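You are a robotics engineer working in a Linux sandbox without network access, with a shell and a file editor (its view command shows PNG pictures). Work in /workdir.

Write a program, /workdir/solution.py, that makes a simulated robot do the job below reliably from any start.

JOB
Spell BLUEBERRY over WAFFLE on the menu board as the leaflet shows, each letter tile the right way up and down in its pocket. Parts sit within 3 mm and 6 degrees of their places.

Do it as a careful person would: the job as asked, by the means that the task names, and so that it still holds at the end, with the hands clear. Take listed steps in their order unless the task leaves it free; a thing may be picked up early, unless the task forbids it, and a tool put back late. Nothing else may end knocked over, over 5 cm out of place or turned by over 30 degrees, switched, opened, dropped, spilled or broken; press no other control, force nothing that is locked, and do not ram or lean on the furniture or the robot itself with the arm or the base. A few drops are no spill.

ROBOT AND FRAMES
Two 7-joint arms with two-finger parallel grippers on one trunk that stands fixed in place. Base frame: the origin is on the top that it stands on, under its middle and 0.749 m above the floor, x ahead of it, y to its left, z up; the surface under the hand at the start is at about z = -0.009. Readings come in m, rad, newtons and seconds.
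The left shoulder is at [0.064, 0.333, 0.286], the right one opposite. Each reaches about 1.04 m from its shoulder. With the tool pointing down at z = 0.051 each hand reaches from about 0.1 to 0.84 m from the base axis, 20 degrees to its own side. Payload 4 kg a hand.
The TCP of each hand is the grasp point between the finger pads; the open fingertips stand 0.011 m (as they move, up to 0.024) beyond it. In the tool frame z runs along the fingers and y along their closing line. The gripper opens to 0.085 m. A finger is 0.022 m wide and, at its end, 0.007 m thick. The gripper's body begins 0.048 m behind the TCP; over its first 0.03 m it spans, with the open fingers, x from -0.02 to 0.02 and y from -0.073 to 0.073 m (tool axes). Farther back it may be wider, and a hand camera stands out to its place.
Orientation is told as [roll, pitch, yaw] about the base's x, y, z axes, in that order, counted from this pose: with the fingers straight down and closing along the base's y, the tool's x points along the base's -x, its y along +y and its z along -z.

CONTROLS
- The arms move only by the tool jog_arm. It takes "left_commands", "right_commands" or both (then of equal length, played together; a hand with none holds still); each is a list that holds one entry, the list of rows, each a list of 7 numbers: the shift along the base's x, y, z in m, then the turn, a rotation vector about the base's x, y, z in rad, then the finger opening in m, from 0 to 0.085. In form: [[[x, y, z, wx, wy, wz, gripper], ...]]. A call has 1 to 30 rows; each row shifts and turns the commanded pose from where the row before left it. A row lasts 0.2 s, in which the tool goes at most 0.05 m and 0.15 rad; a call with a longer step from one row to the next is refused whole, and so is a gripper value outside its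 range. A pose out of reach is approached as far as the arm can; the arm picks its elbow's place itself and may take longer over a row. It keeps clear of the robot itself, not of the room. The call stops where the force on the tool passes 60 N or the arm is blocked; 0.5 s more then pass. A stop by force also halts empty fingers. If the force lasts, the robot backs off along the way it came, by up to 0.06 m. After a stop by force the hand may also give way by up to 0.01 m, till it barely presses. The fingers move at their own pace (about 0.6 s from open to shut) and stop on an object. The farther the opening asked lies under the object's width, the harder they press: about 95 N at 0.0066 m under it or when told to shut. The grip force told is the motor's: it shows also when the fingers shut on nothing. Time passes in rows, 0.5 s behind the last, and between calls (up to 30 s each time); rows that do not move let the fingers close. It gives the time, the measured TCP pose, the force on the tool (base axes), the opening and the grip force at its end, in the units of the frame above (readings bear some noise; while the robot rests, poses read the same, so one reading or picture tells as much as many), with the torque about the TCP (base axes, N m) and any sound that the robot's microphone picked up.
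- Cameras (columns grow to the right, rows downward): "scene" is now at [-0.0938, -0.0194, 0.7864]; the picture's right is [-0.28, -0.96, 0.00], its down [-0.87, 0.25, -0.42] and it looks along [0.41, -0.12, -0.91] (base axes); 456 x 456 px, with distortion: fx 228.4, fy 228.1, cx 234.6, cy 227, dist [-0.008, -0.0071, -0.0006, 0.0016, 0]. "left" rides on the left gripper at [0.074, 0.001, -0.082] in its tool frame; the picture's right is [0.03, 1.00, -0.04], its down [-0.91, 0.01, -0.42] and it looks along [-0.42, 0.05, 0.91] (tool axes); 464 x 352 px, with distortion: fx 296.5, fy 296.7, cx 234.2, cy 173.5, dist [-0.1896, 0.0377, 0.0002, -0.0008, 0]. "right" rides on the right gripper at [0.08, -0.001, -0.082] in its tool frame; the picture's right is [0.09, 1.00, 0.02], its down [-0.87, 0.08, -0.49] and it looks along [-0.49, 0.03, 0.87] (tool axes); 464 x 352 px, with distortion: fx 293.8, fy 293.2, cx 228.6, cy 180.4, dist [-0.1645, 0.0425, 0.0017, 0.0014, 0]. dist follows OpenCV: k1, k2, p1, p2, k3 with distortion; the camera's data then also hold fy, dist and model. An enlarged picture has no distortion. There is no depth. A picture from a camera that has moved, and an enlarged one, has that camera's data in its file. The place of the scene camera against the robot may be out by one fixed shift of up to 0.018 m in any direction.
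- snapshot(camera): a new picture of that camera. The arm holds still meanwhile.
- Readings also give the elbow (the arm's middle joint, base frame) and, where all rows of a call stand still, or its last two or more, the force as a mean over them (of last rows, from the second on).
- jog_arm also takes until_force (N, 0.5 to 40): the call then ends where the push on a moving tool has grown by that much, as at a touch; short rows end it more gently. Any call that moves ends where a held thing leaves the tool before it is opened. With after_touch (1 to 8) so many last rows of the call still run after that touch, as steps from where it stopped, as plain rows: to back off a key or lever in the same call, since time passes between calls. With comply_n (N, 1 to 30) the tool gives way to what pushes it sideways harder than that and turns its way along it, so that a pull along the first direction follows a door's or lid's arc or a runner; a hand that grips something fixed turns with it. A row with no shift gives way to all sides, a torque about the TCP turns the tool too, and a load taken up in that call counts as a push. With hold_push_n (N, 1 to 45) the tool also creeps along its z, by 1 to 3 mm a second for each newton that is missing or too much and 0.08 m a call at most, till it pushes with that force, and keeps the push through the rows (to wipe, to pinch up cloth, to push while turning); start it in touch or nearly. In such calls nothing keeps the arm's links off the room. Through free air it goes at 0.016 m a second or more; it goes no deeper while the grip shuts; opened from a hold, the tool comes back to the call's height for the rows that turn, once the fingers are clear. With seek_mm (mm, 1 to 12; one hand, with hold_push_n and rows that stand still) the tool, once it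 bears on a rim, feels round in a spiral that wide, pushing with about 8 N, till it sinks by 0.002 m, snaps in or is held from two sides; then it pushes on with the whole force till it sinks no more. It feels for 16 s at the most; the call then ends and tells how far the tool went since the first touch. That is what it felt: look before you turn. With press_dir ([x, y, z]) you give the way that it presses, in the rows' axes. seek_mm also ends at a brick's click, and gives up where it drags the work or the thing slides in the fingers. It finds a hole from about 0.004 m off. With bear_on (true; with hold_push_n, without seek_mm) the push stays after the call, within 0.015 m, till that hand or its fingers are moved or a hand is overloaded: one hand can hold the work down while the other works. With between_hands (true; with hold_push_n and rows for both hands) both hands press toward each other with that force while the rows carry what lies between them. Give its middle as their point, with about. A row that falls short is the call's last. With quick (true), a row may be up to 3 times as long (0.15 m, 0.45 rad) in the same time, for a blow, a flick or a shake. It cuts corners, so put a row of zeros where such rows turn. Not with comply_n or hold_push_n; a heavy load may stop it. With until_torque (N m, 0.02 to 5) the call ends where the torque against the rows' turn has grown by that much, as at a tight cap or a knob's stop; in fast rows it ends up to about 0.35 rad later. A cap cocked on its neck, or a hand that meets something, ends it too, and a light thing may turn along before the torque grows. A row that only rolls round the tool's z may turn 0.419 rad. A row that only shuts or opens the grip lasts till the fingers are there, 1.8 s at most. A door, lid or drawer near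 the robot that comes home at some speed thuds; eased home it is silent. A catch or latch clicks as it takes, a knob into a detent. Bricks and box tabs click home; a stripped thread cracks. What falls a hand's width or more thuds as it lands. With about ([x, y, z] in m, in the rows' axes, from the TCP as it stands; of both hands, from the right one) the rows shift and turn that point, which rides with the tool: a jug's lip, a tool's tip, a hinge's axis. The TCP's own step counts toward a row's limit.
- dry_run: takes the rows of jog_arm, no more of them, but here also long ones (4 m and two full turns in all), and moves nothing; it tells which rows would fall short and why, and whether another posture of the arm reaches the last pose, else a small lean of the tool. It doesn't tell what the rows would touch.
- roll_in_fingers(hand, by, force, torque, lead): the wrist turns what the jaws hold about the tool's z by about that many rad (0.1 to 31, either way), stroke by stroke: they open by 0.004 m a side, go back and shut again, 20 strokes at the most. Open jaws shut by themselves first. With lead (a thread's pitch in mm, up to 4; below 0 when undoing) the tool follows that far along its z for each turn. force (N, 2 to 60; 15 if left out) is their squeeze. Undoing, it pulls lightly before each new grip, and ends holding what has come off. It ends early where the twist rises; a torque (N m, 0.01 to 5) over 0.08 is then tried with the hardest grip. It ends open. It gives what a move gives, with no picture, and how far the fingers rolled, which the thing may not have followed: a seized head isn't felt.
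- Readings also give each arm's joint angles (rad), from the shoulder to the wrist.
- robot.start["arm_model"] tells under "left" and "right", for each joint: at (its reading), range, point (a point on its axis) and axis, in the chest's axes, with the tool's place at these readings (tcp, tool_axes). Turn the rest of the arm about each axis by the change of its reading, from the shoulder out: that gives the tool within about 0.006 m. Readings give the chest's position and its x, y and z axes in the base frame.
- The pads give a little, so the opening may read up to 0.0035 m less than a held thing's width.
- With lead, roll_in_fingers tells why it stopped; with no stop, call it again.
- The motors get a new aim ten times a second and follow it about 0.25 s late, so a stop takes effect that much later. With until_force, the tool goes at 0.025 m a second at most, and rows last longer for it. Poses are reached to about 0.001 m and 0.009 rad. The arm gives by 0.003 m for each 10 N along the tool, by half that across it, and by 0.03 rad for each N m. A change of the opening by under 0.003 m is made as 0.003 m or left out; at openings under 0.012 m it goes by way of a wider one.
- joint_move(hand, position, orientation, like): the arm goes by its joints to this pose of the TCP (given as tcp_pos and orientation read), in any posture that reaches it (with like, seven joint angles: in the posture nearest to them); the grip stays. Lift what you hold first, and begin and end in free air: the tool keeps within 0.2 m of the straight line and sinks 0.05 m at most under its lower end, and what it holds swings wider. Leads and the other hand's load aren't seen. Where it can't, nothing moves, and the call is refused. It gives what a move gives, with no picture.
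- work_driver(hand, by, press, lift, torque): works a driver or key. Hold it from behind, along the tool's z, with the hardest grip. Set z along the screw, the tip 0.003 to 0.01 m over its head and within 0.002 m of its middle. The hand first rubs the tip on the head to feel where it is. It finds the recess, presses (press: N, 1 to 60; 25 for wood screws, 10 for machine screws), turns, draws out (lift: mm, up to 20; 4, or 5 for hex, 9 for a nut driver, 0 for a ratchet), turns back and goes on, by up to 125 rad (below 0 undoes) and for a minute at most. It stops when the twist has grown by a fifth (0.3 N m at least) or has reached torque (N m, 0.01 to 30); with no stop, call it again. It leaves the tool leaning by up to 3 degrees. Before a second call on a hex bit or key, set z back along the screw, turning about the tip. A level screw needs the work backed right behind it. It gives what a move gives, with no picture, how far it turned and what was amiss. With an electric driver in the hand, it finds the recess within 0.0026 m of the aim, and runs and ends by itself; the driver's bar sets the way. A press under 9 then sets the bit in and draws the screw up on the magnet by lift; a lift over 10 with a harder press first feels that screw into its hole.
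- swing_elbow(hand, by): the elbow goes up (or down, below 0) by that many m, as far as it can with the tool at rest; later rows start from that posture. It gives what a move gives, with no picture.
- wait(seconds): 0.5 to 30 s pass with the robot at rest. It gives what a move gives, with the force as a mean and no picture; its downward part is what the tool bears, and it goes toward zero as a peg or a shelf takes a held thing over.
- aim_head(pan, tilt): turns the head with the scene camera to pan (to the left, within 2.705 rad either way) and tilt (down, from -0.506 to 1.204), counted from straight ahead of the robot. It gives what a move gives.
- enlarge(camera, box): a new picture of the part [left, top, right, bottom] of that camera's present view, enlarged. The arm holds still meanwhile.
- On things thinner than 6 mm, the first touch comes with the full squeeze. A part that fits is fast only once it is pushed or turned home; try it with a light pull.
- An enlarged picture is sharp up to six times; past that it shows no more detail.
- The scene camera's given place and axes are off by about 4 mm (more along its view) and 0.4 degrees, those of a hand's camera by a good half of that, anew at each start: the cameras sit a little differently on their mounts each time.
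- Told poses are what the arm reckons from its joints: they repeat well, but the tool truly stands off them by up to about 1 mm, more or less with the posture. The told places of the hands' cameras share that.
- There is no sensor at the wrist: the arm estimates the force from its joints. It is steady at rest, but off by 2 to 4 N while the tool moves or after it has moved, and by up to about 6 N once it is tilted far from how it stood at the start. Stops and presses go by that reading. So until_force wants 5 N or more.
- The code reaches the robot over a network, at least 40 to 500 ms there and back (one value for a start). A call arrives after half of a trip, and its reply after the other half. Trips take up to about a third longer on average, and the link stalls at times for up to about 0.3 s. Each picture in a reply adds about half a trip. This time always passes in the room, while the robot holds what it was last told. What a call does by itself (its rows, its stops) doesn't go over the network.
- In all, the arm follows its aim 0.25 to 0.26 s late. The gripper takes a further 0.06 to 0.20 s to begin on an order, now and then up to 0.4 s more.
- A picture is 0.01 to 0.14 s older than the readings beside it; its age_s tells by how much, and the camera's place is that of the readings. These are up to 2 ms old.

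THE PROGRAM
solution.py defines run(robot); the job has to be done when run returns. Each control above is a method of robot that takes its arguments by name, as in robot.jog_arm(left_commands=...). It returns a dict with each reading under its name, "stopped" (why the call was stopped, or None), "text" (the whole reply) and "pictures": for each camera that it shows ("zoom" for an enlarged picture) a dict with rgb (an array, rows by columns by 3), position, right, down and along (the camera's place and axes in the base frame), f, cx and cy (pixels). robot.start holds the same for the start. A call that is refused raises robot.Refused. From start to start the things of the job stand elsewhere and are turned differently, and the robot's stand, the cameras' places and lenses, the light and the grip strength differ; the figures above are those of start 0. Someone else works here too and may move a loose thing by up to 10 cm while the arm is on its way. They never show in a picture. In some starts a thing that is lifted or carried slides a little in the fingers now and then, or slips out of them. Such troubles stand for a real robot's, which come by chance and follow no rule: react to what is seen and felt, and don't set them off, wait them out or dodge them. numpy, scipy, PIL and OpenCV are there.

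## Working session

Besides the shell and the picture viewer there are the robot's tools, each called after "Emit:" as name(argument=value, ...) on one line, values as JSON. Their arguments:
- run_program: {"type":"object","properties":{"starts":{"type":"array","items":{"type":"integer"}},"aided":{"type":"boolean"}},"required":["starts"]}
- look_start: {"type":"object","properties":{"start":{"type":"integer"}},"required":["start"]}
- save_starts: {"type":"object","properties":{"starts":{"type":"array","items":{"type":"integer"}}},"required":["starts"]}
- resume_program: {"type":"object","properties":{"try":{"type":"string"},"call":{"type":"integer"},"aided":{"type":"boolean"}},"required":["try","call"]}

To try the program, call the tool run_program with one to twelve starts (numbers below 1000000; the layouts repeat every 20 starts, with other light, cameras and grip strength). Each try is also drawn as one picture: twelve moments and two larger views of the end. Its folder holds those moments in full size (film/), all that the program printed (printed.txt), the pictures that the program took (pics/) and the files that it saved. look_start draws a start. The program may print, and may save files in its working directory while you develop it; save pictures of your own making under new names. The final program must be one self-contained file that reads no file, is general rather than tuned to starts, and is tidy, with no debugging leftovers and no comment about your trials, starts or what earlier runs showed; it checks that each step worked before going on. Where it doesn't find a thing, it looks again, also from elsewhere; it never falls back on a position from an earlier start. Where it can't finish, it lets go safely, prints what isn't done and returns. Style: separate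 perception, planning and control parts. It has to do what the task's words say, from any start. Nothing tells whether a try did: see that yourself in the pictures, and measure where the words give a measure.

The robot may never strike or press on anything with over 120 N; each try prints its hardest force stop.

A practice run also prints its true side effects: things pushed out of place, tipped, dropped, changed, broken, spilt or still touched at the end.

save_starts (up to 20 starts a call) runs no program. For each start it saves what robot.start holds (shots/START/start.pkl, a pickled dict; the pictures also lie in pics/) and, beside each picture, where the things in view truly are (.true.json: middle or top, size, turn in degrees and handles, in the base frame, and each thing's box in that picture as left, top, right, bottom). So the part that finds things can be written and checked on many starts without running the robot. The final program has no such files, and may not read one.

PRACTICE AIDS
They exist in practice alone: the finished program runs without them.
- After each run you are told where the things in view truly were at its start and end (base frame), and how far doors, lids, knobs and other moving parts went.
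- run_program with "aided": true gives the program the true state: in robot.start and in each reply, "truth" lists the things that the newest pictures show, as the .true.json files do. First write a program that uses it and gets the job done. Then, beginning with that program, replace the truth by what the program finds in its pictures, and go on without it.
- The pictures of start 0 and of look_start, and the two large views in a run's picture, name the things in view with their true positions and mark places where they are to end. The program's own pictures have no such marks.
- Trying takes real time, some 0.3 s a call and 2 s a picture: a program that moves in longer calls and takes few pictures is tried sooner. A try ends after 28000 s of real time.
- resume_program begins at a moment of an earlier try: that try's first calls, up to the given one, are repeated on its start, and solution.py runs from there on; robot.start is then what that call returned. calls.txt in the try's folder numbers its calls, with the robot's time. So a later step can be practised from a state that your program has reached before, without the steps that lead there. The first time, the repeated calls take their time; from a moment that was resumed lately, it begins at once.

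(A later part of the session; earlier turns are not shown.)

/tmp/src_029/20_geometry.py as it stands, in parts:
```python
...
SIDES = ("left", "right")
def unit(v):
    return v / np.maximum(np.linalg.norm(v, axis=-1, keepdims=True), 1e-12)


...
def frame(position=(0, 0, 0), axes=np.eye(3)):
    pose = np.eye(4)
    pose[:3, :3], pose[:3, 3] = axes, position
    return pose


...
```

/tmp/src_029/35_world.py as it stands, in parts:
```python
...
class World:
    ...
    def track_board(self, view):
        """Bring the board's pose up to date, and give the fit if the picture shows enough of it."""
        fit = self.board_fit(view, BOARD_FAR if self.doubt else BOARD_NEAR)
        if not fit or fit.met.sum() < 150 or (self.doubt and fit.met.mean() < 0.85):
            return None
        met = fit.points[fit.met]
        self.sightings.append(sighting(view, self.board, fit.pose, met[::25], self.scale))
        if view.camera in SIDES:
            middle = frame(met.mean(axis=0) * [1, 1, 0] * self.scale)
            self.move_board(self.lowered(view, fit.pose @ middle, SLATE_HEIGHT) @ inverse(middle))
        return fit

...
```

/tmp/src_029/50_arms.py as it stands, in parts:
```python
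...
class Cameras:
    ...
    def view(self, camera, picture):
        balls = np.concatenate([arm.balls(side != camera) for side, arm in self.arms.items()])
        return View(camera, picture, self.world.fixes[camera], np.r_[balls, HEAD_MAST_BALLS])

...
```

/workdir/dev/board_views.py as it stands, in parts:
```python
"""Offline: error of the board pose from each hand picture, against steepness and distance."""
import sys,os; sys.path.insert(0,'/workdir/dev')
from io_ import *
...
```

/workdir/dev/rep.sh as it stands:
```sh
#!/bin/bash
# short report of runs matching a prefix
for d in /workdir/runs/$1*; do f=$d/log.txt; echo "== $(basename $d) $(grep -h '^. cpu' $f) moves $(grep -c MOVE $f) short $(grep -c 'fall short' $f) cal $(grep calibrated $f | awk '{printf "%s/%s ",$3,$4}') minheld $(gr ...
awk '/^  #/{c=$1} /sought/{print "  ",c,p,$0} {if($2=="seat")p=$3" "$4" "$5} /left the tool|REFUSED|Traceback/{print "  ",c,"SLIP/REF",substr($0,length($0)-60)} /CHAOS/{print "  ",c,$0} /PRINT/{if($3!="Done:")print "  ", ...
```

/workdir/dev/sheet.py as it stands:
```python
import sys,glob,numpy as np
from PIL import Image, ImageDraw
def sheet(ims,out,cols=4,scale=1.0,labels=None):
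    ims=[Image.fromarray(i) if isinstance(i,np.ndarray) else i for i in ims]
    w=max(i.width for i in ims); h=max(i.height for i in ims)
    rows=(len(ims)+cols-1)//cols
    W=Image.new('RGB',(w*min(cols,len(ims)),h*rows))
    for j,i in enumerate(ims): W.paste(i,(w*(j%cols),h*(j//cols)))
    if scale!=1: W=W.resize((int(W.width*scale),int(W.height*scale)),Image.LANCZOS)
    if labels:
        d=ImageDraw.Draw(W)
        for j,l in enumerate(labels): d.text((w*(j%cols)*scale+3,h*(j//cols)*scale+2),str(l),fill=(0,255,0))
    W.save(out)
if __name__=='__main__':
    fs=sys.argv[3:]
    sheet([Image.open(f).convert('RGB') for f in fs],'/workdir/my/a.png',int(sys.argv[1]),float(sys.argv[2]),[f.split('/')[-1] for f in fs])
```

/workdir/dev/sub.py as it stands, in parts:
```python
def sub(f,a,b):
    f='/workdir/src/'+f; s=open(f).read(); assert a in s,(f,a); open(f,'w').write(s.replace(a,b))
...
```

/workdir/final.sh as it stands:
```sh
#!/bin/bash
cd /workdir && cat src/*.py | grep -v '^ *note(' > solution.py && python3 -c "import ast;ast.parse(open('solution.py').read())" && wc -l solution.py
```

```bash
cd /workdir && cat > /tmp/e3.py <<'EOF'
import sys; sys.path.insert(0,'/workdir/dev')
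from sub import *
sub('35_world.py','''        """Bring the board's pose up to date, and give the fit if the picture shows enough of it."""
''','''        """The board's fit, if the picture shows enough of it.

        A hand's picture also brings the board's pose up to date, unless it only grazes the board.
        """
''')
sub('35_world.py','''        if view.camera in SIDES:
            middle = frame(met.mean(axis=0) * [1, 1, 0] * self.scale)
''','''        middle = frame(met.mean(axis=0) * [1, 1, 0] * self.scale)
        if view.camera in SIDES and unit(view.eye - (fit.pose @ middle)[:3, 3])[2] > 0.6:
''')
EOF
python3 /tmp/e3.py; ./build.sh; sed -n '/def settled/,/def see(/p' src/35_world.py
```

```text
2281 solution.py
    def settled(self, view, reading):
        """A reading's pose, set onto the table or the slate if it lies there; None if no tile."""
        place = reading.pose[:3, 3]
        pixel = view.pixel_size(place)
        leeway = self.doubt + 20 * pixel * np.linalg.norm(place - view.eye)
        if self.behind_leaflet(view.eye, place):
            return None
        for on_board in (False, True):
            pose = self.lowered(view, reading.pose, TILE[2] + on_board * SLATE_HEIGHT)
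            least, most = -leeway - 12 * MM, leeway + (1.5 if on_board else 7) * MM
            if self.over_board(pose) == on_board and least < place[2] - pose[2, 3] < most:
                lying = fit_tile(view, reading.letter, pose, self.scale, LYING)
                if lying.match > reading.match - 0.02:
                    return lying.pose
        foot = self.tile_box(reading.pose).corners()[:, 2].min() - self.table
        if (pixel < 1.5 * CLOSE and reading.match > 0.9 and self.shows_face(view, reading.pose)
                and -leeway - 3 * MM < foot < 0.04):
            return shifted(reading.pose, (view.eye - place) * max(-foot, 0) / (view.eye - place)[2])
        return None

    def is_credible(self, view, reading, pose):
        """A letter that is cut off may look like another, and a print elsewhere like a tile."""
        known = {tile.letter for tile in self.tiles if near(tile.pose, pose, 0.015)}
        if known - {reading.letter, BLANK} and not self.shows_face(view, pose):
            return False
        width = 2 * MM + view.pixel_size(pose[:3, 3])
        return (self.over_board(pose) or reading.match > 0.96
                or outline_match([view], self.tile_box(pose).pose[None], self.scale, width) > 0.35)

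    def see_tiles(self, view):
        """Enter the tiles that the picture shows; drop those that it should show and doesn't."""
        if self.doubt:
            self.early_views.append(view)
        seen = []
        for reading in read_tiles(view, self.level(TILE[2] + SLATE_HEIGHT / 2), self.scale):
            pose = self.settled(view, reading)
            if pose is not None and self.is_credible(view, reading, pose):
                seen.append(self.enter(view, reading.letter, pose))
        gone = [tile for tile in self.tiles if tile not in seen and self.is_gone(view, tile, seen)]
        note("tiles", "".join(tile.letter for tile in seen), "gone", "".join(tile.letter for tile in gone))
        for tile in gone:
            self.forget(tile)
        return seen

    def is_gone(self, view, tile, seen):
        pose, middle = tile.pose, self.tile_box(tile.pose).pose
        if any(near(middle, self.tile_box(other.pose).pose, 0.013) for other in seen):
            return True
        view = view.without(self.tile_box(other.pose) for other in self.fallen() if other in seen)
        return (tile.letter != BLANK and self.in_plain_view(view, pose)
                and fit_tile(view, tile.letter, pose, self.scale, LYING).match < 0.8)

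    def forget(self, tile):
        self.tiles.remove(tile)
        self.mark_trail(tile.pose)

    def mark_trail(self, pose):
        place = np.r_[pose[:2, 3], self.level(TILE[2])]
        self.trail = [other for other in self.trail if np.linalg.norm(other - place) > 0.05]
        self.trail.append(place)

    def enter(self, view, letter, pose):
        """Put a tile on the map. A poorer picture moves a known tile only where they disagree."""
        place = pose[:3, 3]
        poor = view.camera == "scene" or not self.shows_face(view, pose)
        pixel = view.pixel_size(place) + poor * CLOSE
        apart = {tile: view.apart(tile.pose[:3, 3], place) for tile in self.tiles
                 if tile.letter == letter and abs(wrap(yaw_of(tile.pose) - yaw_of(pose))) < 0.3}
        tile = min(apart, key=apart.get, default=None)
        if tile is None or apart[tile] > max(0.018, self.doubt):
            tile = Thing(pose, letter)
            self.tiles.append(tile)
            self.places.append(place)
            note("new tile", letter, pose[:3, 3], np.degrees(yaw_of(pose)), np.degrees(tilt_of(pose)))
        if pixel < max(tile.pixel, CLOSE) or apart[tile] > 3 * MM + 3 * pixel:
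            tile.pixel = pixel
            self.move_tile(tile, pose)
        if self.on_table(pose):
            points = np.array([[-4, -4, 0], [4, 4, 0]]) * MM
            self.sightings.append(sighting(view, tile, pose, points, self.scale))
        return tile

    def move_tile(self, tile, pose):
        tile.pose = pose
        tile.pocket = next((number for number, letter in enumerate(SPELLING)
                            if letter == tile.letter and self.sits_in(pose, number)), None)

    def sits_in(self, pose, number):
        return near(pose, self.pocket(number), 2.2 * MM, 0.06)

    def shows_face(self, view, pose):
        return view.shows(apply(pose, FACE_GRID * self.scale), 4).mean() > 0.95

    def in_plain_view(self, view, pose):
        return (view.camera in SIDES and view.pixel_size(pose[:3, 3]) < 1.5 * CLOSE
                and self.shows_face(view, pose) and self.faces(view.eye, pose))

    def held_tile(self, view, letter, expected):
        """The pose of the tile between the fingers, or None.

        One letter tells its slant poorly, so it counts as turned only if that fits much better.
        """
        slid = [shifted(expected, -way * MM * UP) for way in (0, 3, 6, 9)]
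        turned = [fit_tile(view, letter, start, self.scale, FREE) for start in slid]
        readings = read_tiles(view, expected[2, 3], self.scale)
        turned += [reading for reading in readings if reading.letter == letter]
        slid += [frame(fit.pose[:3, 3], expected[:3, :3]) for fit in turned]
        fits = [fit_tile(view, letter, start, self.scale, LEVEL) for start in slid]
        fits += [fit._replace(match=fit.match - 0.04) for fit in turned]
        fits = [fit for fit in fits if fit.match > 0.7 and near(fit.pose, expected, 0.016, 0.8)]
        best = max(fits, key=lambda fit: fit.match, default=None)
        note("held match", *((best.match, np.concatenate(step_between(expected, best.pose)) * 1e3) if best else (0,)))
        return best and best.pose

    # ---- tiles that show no letter

    def without_tiles(self, view):
        return view.without(self.tile_box(tile.pose) for tile in self.tiles)

    def outline_at(self, views, place):
        levels = [self.level(height) for height in (0, SLATE_HEIGHT, SLATE_HEIGHT + TILE[2])]
        return fit_outline(views, place, levels, self.scale)

    def blank_places(self, view):
        """Where the picture shows things like tiles that are not on the map."""
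        view = self.without_tiles(view)
        return [spot for spot in pale_spots(view, self.level(0.03))
                if not self.behind_leaflet(view.eye, spot) and self.area().distance(spot) < 0.15
                and self.outline_at([view], spot)[0] > 0.78]

    def see_blank(self, views, place):
        """Enter the tile that pictures from above and from all round show at a place, if any."""
        views = [self.without_tiles(view) for view in views]
        fits = [self.outline_at(views[k:] + views[:k], spot) for k in range(2)
                for spot in pale_spots(views[k], place[2]) if np.linalg.norm(spot - place) < 0.04]
        match, middle = max(fits, key=lambda fit: fit[0], default=(0, None))
        note("blank", float(match), len(views), place, middle is not None and middle[2, :3])
        if match > 0.5:
            self.tiles.append(Thing(lettered_face(views, middle, self.scale), BLANK))

    # ---- table and cameras

    def see_table(self, view):
        """Note where the picture shows nothing but the even, coloured table top."""
        points = PLAN_GRID + self.table * UP
        plan = cv2.GaussianBlur(sample(view.rgb, view.project(points)), (0, 0), 0.7) + 5
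        contrast = np.abs(plan - cv2.GaussianBlur(plan, (0, 0), 4)).max(axis=2) / plan.max(axis=2)
        bare = (contrast < 0.1) & (plan.min(axis=2) < 0.6 * plan.max(axis=2))
        self.bare = np.where(view.shows(points, 12), bare, self.bare)

    def see(self, view):
```

Emit:
run_program(starts=[238], aided=true)

```text
start 238: the program ran to its end; ended at 1060 s after 513 calls; force stops 0; side effects: none; picture: runs/033_start238/film.png
truly, at the start (base frame, m): menu board middle [0.275, -0.15, 0.002], turned -91.0 degrees; letter b tile middle [0.302, -0.551, 0.0], turned -45.0 degrees; letter l tile middle [0.122, -0.013, 0.0], turned 105.0 degrees; letter u tile middle [0.496, -0.49, 0.0], turned 55.0 degrees; letter e tile middle [0.217, 0.118, 0.0], turned 47.0 degrees; letter b tile middle [0.359, -0.395, 0.0], turned 158.0 degrees; letter e tile middle [0.092, 0.235, 0.0], turned -168.0 degrees; letter r tile middle [0.366, 0.092, 0.0], turned 35.0 degrees; letter r tile middle [0.07, -0.563, 0.0], turned -26.0 degrees; letter y tile middle [0.423, -0.389, 0.0], turned 153.0 degrees; letter w tile middle [0.371, 0.163, 0.0], turned -107.0 degrees; letter f tile middle [0.273, 0.302, 0.0], turned 14.0 degrees; letter f tile middle [0.243, 0.166, 0.0], turned -123.0 degrees; letter l tile middle [0.33, -0.478, 0.0], turned -180.0 degrees; letter e tile middle [0.302, 0.091, 0.0], turned -175.0 degrees; leaflet middle [0.527, -0.11, 0.119], turned -89.0 degrees
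truly, at the end (base frame, m): menu board middle [0.275, -0.15, 0.002], turned -91.0 degrees; letter b tile middle [0.296, 0.006, 0.015], turned -91.0 degrees; letter l tile middle [0.222, -0.207, 0.015], turned -91.0 degrees; letter u tile middle [0.295, -0.072, 0.015], turned -91.0 degrees; letter e tile middle [0.292, -0.189, 0.015], turned -91.0 degrees; letter b tile middle [0.293, -0.15, 0.015], turned -91.0 degrees; letter e tile middle [0.221, -0.247, 0.015], turned -91.0 degrees; letter r tile middle [0.292, -0.228, 0.015], turned -91.0 degrees; letter r tile middle [0.29, -0.267, 0.015], turned -91.0 degrees; letter y tile middle [0.29, -0.306, 0.015], turned -91.0 degrees; letter w tile middle [0.225, -0.051, 0.015], turned -91.0 degrees; letter a tile middle [0.224, -0.09, 0.015], turned -91.0 degrees; letter f tile middle [0.223, -0.129, 0.015], turned -92.0 degrees; letter f tile middle [0.223, -0.168, 0.015], turned -91.0 degrees; letter l tile middle [0.295, -0.033, 0.015], turned -91.0 degrees; letter e tile middle [0.294, -0.111, 0.015], turned -91.0 degrees
Done: the board reads BLUEBERRY over WAFFLE.
```

```bash
cd /workdir && dev/rep.sh 033; awk '/MOVE/{m=1} /^  #/{c=$1} /board fit/{p=$4" "$5} /^. board \[/{a=substr($3,2); b=$4; if(m && a*a+b*b>2.25) print c,p,a,b}' runs/033_start238/log.txt; ./final.sh; python3 dev/lint.py; awk 'length>100' solution.py | wc -l; grep -c 'note(' solution.py; cp solution.py /tmp/solution_034.py; cp -r src /tmp/src_034; diff /tmp/solution_029.py solution.py
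```

```text
== 033_start238 . cpu 145 moves 21 short 0 cal 135/0.584 161/0.866  minheld 0.813 pressed 2.3 2.5 2.5 1.9 2.5 -0.7 -1.0 -0.2 
   #213 [0.1 -0.0 2.7 . sought [-0.316 0.388 0.0]
   #218 [0.1 0.1 2.5 . sought [-0.248 0.883 0.0]
   #263 [-0.3 -0.4 2.8 . sought [-0.3 0.4 0.0]
   #268 [-0.6 -0.2 2.1 . sought [-0.478 0.867 0.0]
   #306 [-0.7 -0.1 2.7 . sought [-0.334 0.372 0.0]
#158 280 0.93 0.683 -1.7
#177 401 0.969 -0.719 2.0
#498 219 0.948 -0.281 -1.9
2221 solution.py
unused def run
unused globals {'run'}
  '")\n    job.report()\n'
0
0
1019c1019,1022
<         """Bring the board's pose up to date, and give the fit if the picture shows enough of it."""
---
>         """The board's fit, if the picture shows enough of it.
> 
>         A hand's picture also brings the board's pose up to date, unless it only grazes the board.
>         """
1025,1026c1028,1029
<         if view.camera in SIDES:
<             middle = frame(met.mean(axis=0) * [1, 1, 0] * self.scale)
---
>         middle = frame(met.mean(axis=0) * [1, 1, 0] * self.scale)
>         if view.camera in SIDES and unit(view.eye - (fit.pose @ middle)[:3, 3])[2] > 0.6:
```

```bash
cd /workdir; cmp solution.py /tmp/solution_034.py && echo "tidy build in place"; grep -c 'note(\|_SPY\|pickle\|truth' solution.py; ls runs | tail -3
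```

```text
tidy build in place
0
031_start238
032_start238
033_start238
```

Emit:
run_program(starts=[240,241,242,243,244,245,246,247,248,249])

```text
start 240: the program ran to its end; ended at 1052 s after 455 calls; force stops 0; side effects: none; picture: runs/034_start240/film.png
truly, at the start (base frame, m): menu board middle [0.319, -0.191, 0.002], turned -94.0 degrees; letter b tile middle [0.167, 0.054, 0.0], turned -84.0 degrees; letter l tile middle [0.334, -0.505, 0.0], turned 57.0 degrees; letter u tile middle [0.531, 0.034, 0.0], turned 4.0 degrees; letter b tile middle [0.434, -0.642, 0.0], turned 27.0 degrees; letter e tile middle [0.29, 0.097, 0.0], turned 74.0 degrees; letter r tile middle [0.358, 0.103, 0.0], turned -98.0 degrees; letter r tile middle [0.26, -0.41, 0.0], turned -119.0 degrees; letter y tile middle [0.399, 0.152, 0.0], turned -110.0 degrees; letter w tile middle [0.476, -0.499, 0.0], turned -44.0 degrees; letter a tile middle [0.396, -0.431, 0.0], turned 16.0 degrees; letter f tile middle [0.329, 0.329, 0.0], turned 85.0 degrees; letter f tile middle [0.217, 0.147, 0.0], turned -164.0 degrees; letter l tile middle [0.317, -0.571, 0.0], turned 7.0 degrees; letter e tile middle [0.428, 0.043, 0.0], turned -158.0 degrees; leaflet middle [0.6, -0.238, 0.133], turned -92.0 degrees
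truly, at the end (base frame, m): menu board middle [0.319, -0.191, 0.002], turned -94.0 degrees; letter b tile middle [0.336, -0.192, 0.014], turned -94.0 degrees; letter l tile middle [0.267, -0.243, 0.014], turned -93.0 degrees; letter u tile middle [0.342, -0.119, 0.014], turned -94.0 degrees; letter e tile middle [0.265, -0.28, 0.014], turned -94.0 degrees; letter b tile middle [0.346, -0.046, 0.014], turned -94.0 degrees; letter e tile middle [0.334, -0.229, 0.014], turned -94.0 degrees; letter r tile middle [0.331, -0.266, 0.014], turned -94.0 degrees; letter r tile middle [0.329, -0.302, 0.014], turned -94.0 degrees; letter y tile middle [0.326, -0.339, 0.014], turned -94.0 degrees; letter w tile middle [0.277, -0.096, 0.014], turned -93.0 degrees; letter a tile middle [0.274, -0.133, 0.014], turned -94.0 degrees; letter f tile middle [0.269, -0.206, 0.014], turned -94.0 degrees; letter f tile middle [0.272, -0.17, 0.014], turned -94.0 degrees; letter l tile middle [0.343, -0.082, 0.014], turned -94.0 degrees; letter e tile middle [0.339, -0.156, 0.014], turned -94.0 degrees
Setback: the right hand lost its tile.
Done: the board reads BLUEBERRY over WAFFLE.

start 241: the program ran to its end; ended at 861 s after 389 calls; force stops 0; side effects: none; picture: runs/034_start241/film.png
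truly, at the start (base frame, m): menu board middle [0.381, 0.294, 0.001], turned -94.0 degrees; letter b tile middle [0.328, -0.014, -0.001], turned -3.0 degrees; letter l tile middle [0.399, 0.028, -0.001], turned 161.0 degrees; letter e tile middle [0.358, 0.63, -0.001], turned -38.0 degrees; letter b tile middle [0.103, 0.12, -0.001], turned 148.0 degrees; letter e tile middle [0.277, 0.582, -0.001], turned -93.0 degrees; letter r tile middle [0.252, 0.049, -0.001], turned -150.0 degrees; letter r tile middle [0.468, 0.548, -0.001], turned -167.0 degrees; letter y tile middle [0.48, -0.031, -0.001], turned 97.0 degrees; letter w tile middle [0.447, -0.086, -0.001], turned -98.0 degrees; letter a tile middle [0.481, -0.151, -0.001], turned -61.0 degrees; letter f tile middle [0.346, 0.737, -0.001], turned 49.0 degrees; letter f tile middle [0.54, 0.603, -0.001], turned -170.0 degrees; letter e tile middle [0.362, 0.534, -0.001], turned 79.0 degrees; letter p tile middle [0.331, 0.041, -0.001], turned -88.0 degrees; letter k tile middle [0.233, -0.035, -0.001], turned 46.0 degrees
truly, at the end (base frame, m): menu board middle [0.381, 0.294, 0.001], turned -94.0 degrees; letter b tile middle [0.41, 0.442, 0.013], turned -94.0 degrees; letter l tile middle [0.407, 0.405, 0.013], turned -94.0 degrees; letter u tile middle [0.404, 0.367, 0.013], turned -94.0 degrees; letter e tile middle [0.401, 0.33, 0.013], turned -94.0 degrees; letter b tile middle [0.398, 0.293, 0.013], turned -94.0 degrees; letter e tile middle [0.325, 0.205, 0.013], turned -94.0 degrees; letter r tile middle [0.392, 0.219, 0.013], turned -94.0 degrees; letter r tile middle [0.39, 0.181, 0.013], turned -94.0 degrees; letter y tile middle [0.387, 0.144, 0.013], turned -94.0 degrees; letter w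 tile middle [0.339, 0.391, 0.013], turned -95.0 degrees; letter a tile middle [0.336, 0.354, 0.013], turned -94.0 degrees; letter f tile middle [0.33, 0.279, 0.013], turned -94.0 degrees; letter f tile middle [0.333, 0.317, 0.013], turned -95.0 degrees; letter l tile middle [0.327, 0.243, 0.013], turned -94.0 degrees; letter e tile middle [0.396, 0.256, 0.013], turned -94.0 degrees
Done: the board reads BLUEBERRY over WAFFLE.

start 242: the program ran to its end; ended at 1002 s after 466 calls; force stops 0; side effects: none; picture: runs/034_start242/film.png
truly, at the start (base frame, m): menu board middle [0.204, 0.531, 0.001], turned -84.0 degrees; letter b tile middle [0.197, 0.766, -0.001], turned 58.0 degrees; letter l tile middle [0.289, 0.267, -0.001], turned 110.0 degrees; letter u tile middle [0.24, 0.843, -0.001], turned -129.0 degrees; letter e tile middle [0.075, 0.809, -0.001], turned 103.0 degrees; letter b tile middle [0.214, 0.192, -0.001], turned 108.0 degrees; letter e tile middle [-0.016, 0.66, -0.001], turned -166.0 degrees; letter r tile middle [0.356, 0.031, -0.001], turned -6.0 degrees; letter r tile middle [-0.019, 0.84, -0.001], turned -93.0 degrees; letter y tile middle [0.034, 0.17, -0.001], turned 149.0 degrees; letter w tile middle [0.372, 0.195, -0.001], turned 16.0 degrees; letter a tile middle [-0.007, 0.57, -0.001], turned 121.0 degrees; letter f tile middle [0.115, 0.245, -0.001], turned 166.0 degrees; letter f tile middle [0.275, 0.765, -0.001], turned -124.0 degrees; letter l tile middle [0.198, 0.087, -0.001], turned -121.0 degrees; letter e tile middle [0.378, 0.766, -0.001], turned -47.0 degrees
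truly, at the end (base frame, m): menu board middle [0.204, 0.531, 0.001], turned -84.0 degrees; letter b tile middle [0.206, 0.683, 0.014], turned -84.0 degrees; letter l tile middle [0.16, 0.47, 0.014], turned -84.0 degrees; letter u tile middle [0.214, 0.608, 0.014], turned -84.0 degrees; letter e tile middle [0.164, 0.432, 0.014], turned -84.0 degrees; letter b tile middle [0.222, 0.533, 0.014], turned -84.0 degrees; letter e tile middle [0.226, 0.496, 0.014], turned -84.0 degrees; letter r tile middle [0.229, 0.458, 0.014], turned -84.0 degrees; letter r tile middle [0.233, 0.42, 0.014], turned -84.0 degrees; letter y tile middle [0.238, 0.384, 0.014], turned -84.0 degrees; letter w tile middle [0.145, 0.62, 0.014], turned -84.0 degrees; letter a tile middle [0.149, 0.582, 0.014], turned -84.0 degrees; letter f tile middle [0.156, 0.508, 0.014], turned -84.0 degrees; letter f tile middle [0.153, 0.545, 0.014], turned -84.0 degrees; letter l tile middle [0.21, 0.646, 0.014], turned -84.0 degrees; letter e tile middle [0.218, 0.571, 0.014], turned -84.0 degrees
Done: the board reads BLUEBERRY over WAFFLE.

start 243: the program ran to its end; ended at 993 s after 421 calls; force stops 0; side effects: none; picture: runs/034_start243/film.png
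truly, at the start (base frame, m): menu board middle [0.329, -0.034, 0.002], turned -86.0 degrees; letter b tile middle [0.424, -0.387, 0.0], turned -131.0 degrees; letter l tile middle [0.33, -0.394, 0.0], turned 99.0 degrees; letter u tile middle [0.182, -0.351, 0.0], turned 79.0 degrees; letter e tile middle [0.157, -0.22, 0.0], turned -71.0 degrees; letter b tile middle [0.154, 0.113, 0.0], turned 176.0 degrees; letter e tile middle [0.245, 0.42, 0.0], turned 32.0 degrees; letter r tile middle [0.273, -0.472, 0.0], turned 79.0 degrees; letter r tile middle [0.548, 0.275, 0.0], turned 114.0 degrees; letter y tile middle [0.367, 0.216, 0.0], turned 98.0 degrees; letter w tile middle [0.252, 0.327, 0.0], turned -155.0 degrees; letter a tile middle [0.177, 0.301, 0.0], turned -14.0 degrees; letter f tile middle [0.57, 0.127, 0.0], turned 45.0 degrees; letter f tile middle [0.505, -0.4, 0.0], turned -7.0 degrees; letter l tile middle [0.33, 0.369, 0.0], turned -170.0 degrees; letter e tile middle [0.4, -0.268, 0.0], turned -175.0 degrees
truly, at the end (base frame, m): menu board middle [0.329, -0.034, 0.002], turned -86.0 degrees; letter b tile middle [0.346, -0.033, 0.014], turned -87.0 degrees; letter l tile middle [0.339, 0.078, 0.014], turned -86.0 degrees; letter u tile middle [0.341, 0.041, 0.014], turned -86.0 degrees; letter e tile middle [0.348, -0.07, 0.014], turned -86.0 degrees; letter b tile middle [0.336, 0.116, 0.014], turned -87.0 degrees; letter e tile middle [0.285, -0.13, 0.014], turned -86.0 degrees; letter r tile middle [0.353, -0.144, 0.014], turned -87.0 degrees; letter r tile middle [0.35, -0.107, 0.014], turned -87.0 degrees; letter y tile middle [0.355, -0.181, 0.014], turned -86.0 degrees; letter w tile middle [0.274, 0.056, 0.014], turned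 -86.0 degrees; letter a tile middle [0.276, 0.019, 0.014], turned -86.0 degrees; letter f tile middle [0.281, -0.055, 0.014], turned -87.0 degrees; letter f tile middle [0.278, -0.019, 0.014], turned -86.0 degrees; letter l tile middle [0.283, -0.092, 0.014], turned -86.0 degrees; letter e tile middle [0.344, 0.004, 0.014], turned -86.0 degrees
Setback: the left hand lost its tile.
Done: the board reads BLUEBERRY over WAFFLE.

start 244: the program ran to its end; ended at 1147 s after 467 calls; force stops 0; side effects: none; picture: runs/034_start244/film.png
truly, at the start (base frame, m): menu board middle [0.314, 0.043, 0.006], turned -94.0 degrees; letter l tile middle [0.355, -0.286, 0.004], turned -52.0 degrees; letter u tile middle [0.367, 0.281, 0.004], turned -66.0 degrees; letter e tile middle [0.4, -0.383, 0.004], turned -179.0 degrees; letter b tile middle [0.516, -0.283, 0.004], turned 2.0 degrees; letter e tile middle [0.027, 0.221, 0.004], turned -89.0 degrees; letter r tile middle [0.492, -0.216, 0.004], turned -116.0 degrees; letter r tile middle [0.0, 0.168, 0.004], turned -107.0 degrees; letter y tile middle [0.346, 0.518, 0.004], turned 39.0 degrees; letter w tile middle [0.197, 0.368, 0.004], turned -83.0 degrees; letter a tile middle [0.239, -0.365, 0.004], turned -6.0 degrees; letter f tile middle [0.588, -0.287, 0.004], turned 179.0 degrees; letter f tile middle [0.294, -0.259, 0.004], turned 88.0 degrees; letter l tile middle [0.239, 0.31, 0.004], turned -77.0 degrees; letter e tile middle [0.351, 0.346, 0.004], turned 117.0 degrees; letter t tile middle [0.42, 0.425, 0.004], turned -29.0 degrees
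truly, at the end (base frame, m): menu board middle [0.314, 0.043, 0.006], turned -94.0 degrees; letter b tile middle [0.333, 0.042, 0.019], turned -94.0 degrees; letter l tile middle [0.255, -0.016, 0.019], turned -94.0 degrees; letter u tile middle [0.339, 0.125, 0.019], turned -94.0 degrees; letter e tile middle [0.336, 0.083, 0.019], turned -94.0 degrees; letter b tile middle [0.344, 0.208, 0.019], turned -94.0 degrees; letter e tile middle [0.252, -0.057, 0.019], turned -94.0 degrees; letter r tile middle [0.328, -0.041, 0.019], turned -94.0 degrees; letter r tile middle [0.325, -0.082, 0.019], turned -94.0 degrees; letter y tile middle [0.322, -0.124, 0.019], turned -94.0 degrees; letter w tile middle [0.266, 0.151, 0.019], turned -94.0 degrees; letter a tile middle [0.263, 0.109, 0.019], turned -94.0 degrees; letter f tile middle [0.26, 0.068, 0.019], turned -94.0 degrees; letter f tile middle [0.257, 0.027, 0.019], turned -94.0 degrees; letter l tile middle [0.342, 0.167, 0.019], turned -94.0 degrees; letter e tile middle [0.33, 0.0, 0.019], turned -94.0 degrees
Setback: the F does not show where it was.
Done: the board reads BLUEBERRY over WAFFLE.

start 245: the program ran to its end; ended at 855 s after 421 calls; force stops 0; side effects: none; picture: runs/034_start245/film.png
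truly, at the start (base frame, m): menu board middle [0.29, -0.1, 0.008], turned -87.0 degrees; letter l tile middle [0.329, -0.438, 0.006], turned -89.0 degrees; letter u tile middle [0.276, 0.341, 0.006], turned 85.0 degrees; letter e tile middle [0.098, -0.234, 0.006], turned 33.0 degrees; letter b tile middle [0.415, -0.574, 0.006], turned 91.0 degrees; letter e tile middle [0.25, 0.23, 0.006], turned 66.0 degrees; letter r tile middle [0.37, -0.35, 0.006], turned -128.0 degrees; letter r tile middle [0.44, 0.129, 0.006], turned 138.0 degrees; letter y tile middle [0.286, 0.417, 0.006], turned 162.0 degrees; letter w tile middle [0.088, 0.059, 0.006], turned 87.0 degrees; letter a tile middle [0.424, -0.44, 0.006], turned -12.0 degrees; letter f tile middle [0.285, -0.494, 0.006], turned -172.0 degrees; letter f tile middle [0.172, 0.288, 0.006], turned -176.0 degrees; letter l tile middle [0.339, 0.165, 0.006], turned 24.0 degrees; letter e tile middle [0.508, 0.116, 0.006], turned -84.0 degrees; leaflet middle [0.548, -0.167, 0.125], turned -90.0 degrees
truly, at the end (base frame, m): menu board middle [0.29, -0.1, 0.008], turned -87.0 degrees; letter b tile middle [0.309, -0.1, 0.022], turned -87.0 degrees; letter l tile middle [0.239, -0.165, 0.022], turned -87.0 degrees; letter u tile middle [0.304, -0.018, 0.022], turned -87.0 degrees; letter e tile middle [0.242, -0.206, 0.022], turned -86.0 degrees; letter b tile middle [0.3, 0.064, 0.022], turned -87.0 degrees; letter e tile middle [0.307, -0.059, 0.022], turned -87.0 degrees; letter r tile middle [0.316, -0.222, 0.022], turned -87.0 degrees; letter r tile middle [0.314, -0.181, 0.022], turned -87.0 degrees; letter y tile middle [0.318, -0.263, 0.022], turned -87.0 degrees; letter w tile middle [0.23,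 -0.001, 0.022], turned -87.0 degrees; letter a tile middle [0.232, -0.042, 0.022], turned -87.0 degrees; letter f tile middle [0.235, -0.083, 0.022], turned -87.0 degrees; letter f tile middle [0.237, -0.124, 0.022], turned -87.0 degrees; letter l tile middle [0.302, 0.024, 0.022], turned -87.0 degrees; letter e tile middle [0.311, -0.14, 0.022], turned -86.0 degrees
Done: the board reads BLUEBERRY over WAFFLE.

start 246: the program ran to its end; ended at 971 s after 434 calls; force stops 0; side effects: none; picture: runs/034_start246/film.png
truly, at the start (base frame, m): menu board middle [0.311, 0.136, 0.008], turned -103.0 degrees; letter b tile middle [0.454, 0.42, 0.006], turned 33.0 degrees; letter l tile middle [0.346, 0.641, 0.006], turned -125.0 degrees; letter u tile middle [0.44, -0.197, 0.006], turned -124.0 degrees; letter e tile middle [0.308, 0.393, 0.006], turned -130.0 degrees; letter b tile middle [0.495, -0.093, 0.006], turned -120.0 degrees; letter r tile middle [0.085, -0.021, 0.006], turned 95.0 degrees; letter r tile middle [0.285, -0.194, 0.006], turned 69.0 degrees; letter y tile middle [0.187, 0.336, 0.006], turned 161.0 degrees; letter a tile middle [0.118, -0.169, 0.006], turned 95.0 degrees; letter f tile middle [0.401, -0.316, 0.006], turned -71.0 degrees; letter f tile middle [0.379, 0.375, 0.006], turned -174.0 degrees; letter l tile middle [0.318, 0.504, 0.006], turned 80.0 degrees; letter e tile middle [0.382, -0.224, 0.006], turned -103.0 degrees; leaflet middle [0.589, 0.143, 0.122], turned -99.0 degrees; letter p tile middle [0.296, -0.111, 0.006], turned -86.0 degrees
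truly, at the end (base frame, m): menu board middle [0.311, 0.136, 0.008], turned -103.0 degrees; letter b tile middle [0.367, 0.291, 0.021], turned -103.0 degrees; letter l tile middle [0.357, 0.252, 0.021], turned -103.0 degrees; letter u tile middle [0.349, 0.212, 0.021], turned -103.0 degrees; letter e tile middle [0.321, 0.092, 0.021], turned -103.0 degrees; letter b tile middle [0.33, 0.132, 0.021], turned -103.0 degrees; letter e tile middle [0.235, 0.049, 0.021], turned -103.0 degrees; letter r tile middle [0.302, 0.012, 0.021], turned -103.0 degrees; letter r tile middle [0.312, 0.052, 0.021], turned -103.0 degrees; letter y tile middle [0.293, -0.027, 0.021], turned -103.0 degrees; letter w tile middle [0.282, 0.248, 0.021], turned -103.0 degrees; letter a tile middle [0.272, 0.208, 0.021], turned -104.0 degrees; letter f tile middle [0.263, 0.169, 0.021], turned -103.0 degrees; letter f tile middle [0.253, 0.129, 0.021], turned -103.0 degrees; letter l tile middle [0.244, 0.089, 0.021], turned -103.0 degrees; letter e tile middle [0.339, 0.172, 0.021], turned -103.0 degrees
Done: the board reads BLUEBERRY over WAFFLE.

start 247: the program ran to its end; ended at 849 s after 412 calls; force stops 0; side effects: none; picture: runs/034_start247/film.png
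truly, at the start (base frame, m): menu board middle [0.347, 0.003, 0.001], turned -93.0 degrees; letter b tile middle [0.307, 0.266, -0.001], turned -78.0 degrees; letter l tile middle [0.073, -0.115, -0.001], turned -71.0 degrees; letter u tile middle [0.472, -0.262, -0.001], turned 89.0 degrees; letter e tile middle [0.35, -0.25, -0.001], turned 117.0 degrees; letter b tile middle [0.268, -0.339, -0.001], turned 91.0 degrees; letter e tile middle [0.303, 0.342, -0.001], turned -68.0 degrees; letter r tile middle [0.164, 0.316, -0.001], turned -103.0 degrees; letter r tile middle [0.211, 0.371, -0.001], turned -129.0 degrees; letter y tile middle [0.465, 0.32, -0.001], turned -51.0 degrees; letter w tile middle [0.415, 0.487, -0.001], turned 70.0 degrees; letter a tile middle [0.375, 0.29, -0.001], turned -72.0 degrees; letter f tile middle [0.421, -0.25, -0.001], turned -179.0 degrees; letter f tile middle [0.472, -0.323, -0.001], turned -12.0 degrees; letter l tile middle [0.262, -0.411, -0.001], turned -146.0 degrees; letter e tile middle [0.152, 0.142, -0.001], turned 147.0 degrees
truly, at the end (base frame, m): menu board middle [0.347, 0.003, 0.001], turned -93.0 degrees; letter b tile middle [0.373, 0.154, 0.014], turned -93.0 degrees; letter l tile middle [0.371, 0.116, 0.014], turned -93.0 degrees; letter u tile middle [0.369, 0.078, 0.014], turned -93.0 degrees; letter e tile middle [0.367, 0.04, 0.014], turned -93.0 degrees; letter b tile middle [0.365, 0.002, 0.014], turned -93.0 degrees; letter e tile middle [0.292, -0.088, 0.014], turned -93.0 degrees; letter r tile middle [0.359, -0.111, 0.014], turned -93.0 degrees; letter r tile middle [0.36, -0.073, 0.014], turned -93.0 degrees; letter y tile middle [0.356, -0.149, 0.014], turned -93.0 degrees;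 letter w tile middle [0.303, 0.101, 0.014], turned -94.0 degrees; letter a tile middle [0.301, 0.063, 0.014], turned -93.0 degrees; letter f tile middle [0.298, 0.025, 0.014], turned -93.0 degrees; letter f tile middle [0.296, -0.013, 0.014], turned -94.0 degrees; letter l tile middle [0.294, -0.05, 0.014], turned -93.0 degrees; letter e tile middle [0.363, -0.035, 0.014], turned -93.0 degrees
Done: the board reads BLUEBERRY over WAFFLE.

start 248: the program ran to its end; ended at 876 s after 415 calls; force stops 0; side effects: none; picture: runs/034_start248/film.png
truly, at the start (base frame, m): menu board middle [0.369, -0.08, 0.005], turned -97.0 degrees; letter b tile middle [0.139, 0.218, 0.003], turned 84.0 degrees; letter l tile middle [0.45, -0.386, 0.003], turned -143.0 degrees; letter u tile middle [0.346, 0.257, 0.003], turned 38.0 degrees; letter e tile middle [0.423, -0.532, 0.003], turned 95.0 degrees; letter b tile middle [0.459, 0.356, 0.003], turned 71.0 degrees; letter e tile middle [0.156, -0.299, 0.003], turned -35.0 degrees; letter r tile middle [0.393, -0.313, 0.003], turned -89.0 degrees; letter r tile middle [0.328, 0.188, 0.003], turned 91.0 degrees; letter y tile middle [0.39, 0.165, 0.003], turned 155.0 degrees; letter a tile middle [0.438, 0.139, 0.003], turned 62.0 degrees; letter f tile middle [0.114, 0.087, 0.003], turned 8.0 degrees; letter f tile middle [0.207, -0.242, 0.003], turned 70.0 degrees; letter l tile middle [0.322, -0.463, 0.003], turned -112.0 degrees; letter e tile middle [0.5, 0.213, 0.003], turned 15.0 degrees; leaflet middle [0.598, -0.13, 0.123], turned -100.0 degrees
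truly, at the end (base frame, m): menu board middle [0.369, -0.08, 0.005], turned -97.0 degrees; letter b tile middle [0.386, -0.082, 0.017], turned -97.0 degrees; letter l tile middle [0.401, 0.029, 0.017], turned -98.0 degrees; letter u tile middle [0.396, -0.008, 0.017], turned -97.0 degrees; letter e tile middle [0.391, -0.045, 0.017], turned -98.0 degrees; letter b tile middle [0.405, 0.066, 0.017], turned -97.0 degrees; letter e tile middle [0.308, -0.166, 0.017], turned -98.0 degrees; letter r tile middle [0.371, -0.193, 0.017], turned -98.0 degrees; letter r tile middle [0.376, -0.156, 0.017], turned -98.0 degrees; letter y tile middle [0.366, -0.229, 0.017], turned -97.0 degrees; letter w tile middle [0.332, 0.019, 0.017], turned -98.0 degrees; letter a tile middle [0.327, -0.018, 0.017], turned -98.0 degrees; letter f tile middle [0.322, -0.055, 0.017], turned -98.0 degrees; letter f tile middle [0.317, -0.092, 0.017], turned -97.0 degrees; letter l tile middle [0.313, -0.129, 0.017], turned -97.0 degrees; letter e tile middle [0.381, -0.119, 0.017], turned -97.0 degrees
Done: the board reads BLUEBERRY over WAFFLE.

start 249: the program ran to its end; ended at 1009 s after 443 calls; force stops 0; side effects: none; picture: runs/034_start249/film.png
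truly, at the start (base frame, m): menu board middle [0.394, -0.062, 0.007], turned -84.0 degrees; letter b tile middle [0.591, -0.446, 0.005], turned -47.0 degrees; letter l tile middle [0.356, -0.438, 0.005], turned -174.0 degrees; letter u tile middle [0.445, -0.321, 0.005], turned -18.0 degrees; letter e tile middle [0.431, -0.391, 0.005], turned 99.0 degrees; letter b tile middle [0.24, 0.317, 0.005], turned 171.0 degrees; letter e tile middle [0.353, 0.388, 0.005], turned 75.0 degrees; letter r tile middle [0.576, -0.327, 0.005], turned 108.0 degrees; letter r tile middle [0.222, 0.441, 0.005], turned 23.0 degrees; letter y tile middle [0.2, 0.148, 0.005], turned -90.0 degrees; letter w tile middle [0.315, 0.254, 0.005], turned 76.0 degrees; letter a tile middle [0.128, -0.269, 0.005], turned 30.0 degrees; letter f tile middle [0.401, 0.18, 0.005], turned 134.0 degrees; letter f tile middle [0.19, -0.454, 0.005], turned -34.0 degrees; letter l tile middle [0.461, 0.284, 0.005], turned -175.0 degrees; letter e tile middle [0.139, 0.224, 0.005], turned -75.0 degrees
truly, at the end (base frame, m): menu board middle [0.394, -0.062, 0.007], turned -84.0 degrees; letter b tile middle [0.395, 0.088, 0.019], turned -84.0 degrees; letter l tile middle [0.35, -0.122, 0.019], turned -84.0 degrees; letter u tile middle [0.403, 0.014, 0.019], turned -85.0 degrees; letter e tile middle [0.407, -0.023, 0.019], turned -84.0 degrees; letter b tile middle [0.411, -0.06, 0.019], turned -84.0 degrees; letter e tile middle [0.414, -0.097, 0.019], turned -84.0 degrees; letter r tile middle [0.419, -0.133, 0.019], turned -84.0 degrees; letter r tile middle [0.422, -0.171, 0.019], turned -84.0 degrees; letter y tile middle [0.426, -0.207, 0.019], turned -84.0 degrees; letter w tile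 middle [0.335, 0.025, 0.019], turned -84.0 degrees; letter a tile middle [0.339, -0.012, 0.019], turned -84.0 degrees; letter f tile middle [0.343, -0.048, 0.019], turned -84.0 degrees; letter f tile middle [0.347, -0.085, 0.019], turned -84.0 degrees; letter l tile middle [0.399, 0.051, 0.019], turned -84.0 degrees; letter e tile middle [0.354, -0.159, 0.019], turned -84.0 degrees
Setback: the right hand lost its tile.
Setback: the right hand lost its tile.
Setback: the right hand lost its tile.
Setback: the right hand lost its tile.
Done: the board reads BLUEBERRY over WAFFLE.
```

```bash
cd /workdir && d=runs/034_start249; ls $d/pics/*.png | wc -l; python3 dev/sheet.py 10 0.4 $(ls $d/pics/*.png | grep "left\|right" | tail -n +20)
```

```text
99
```

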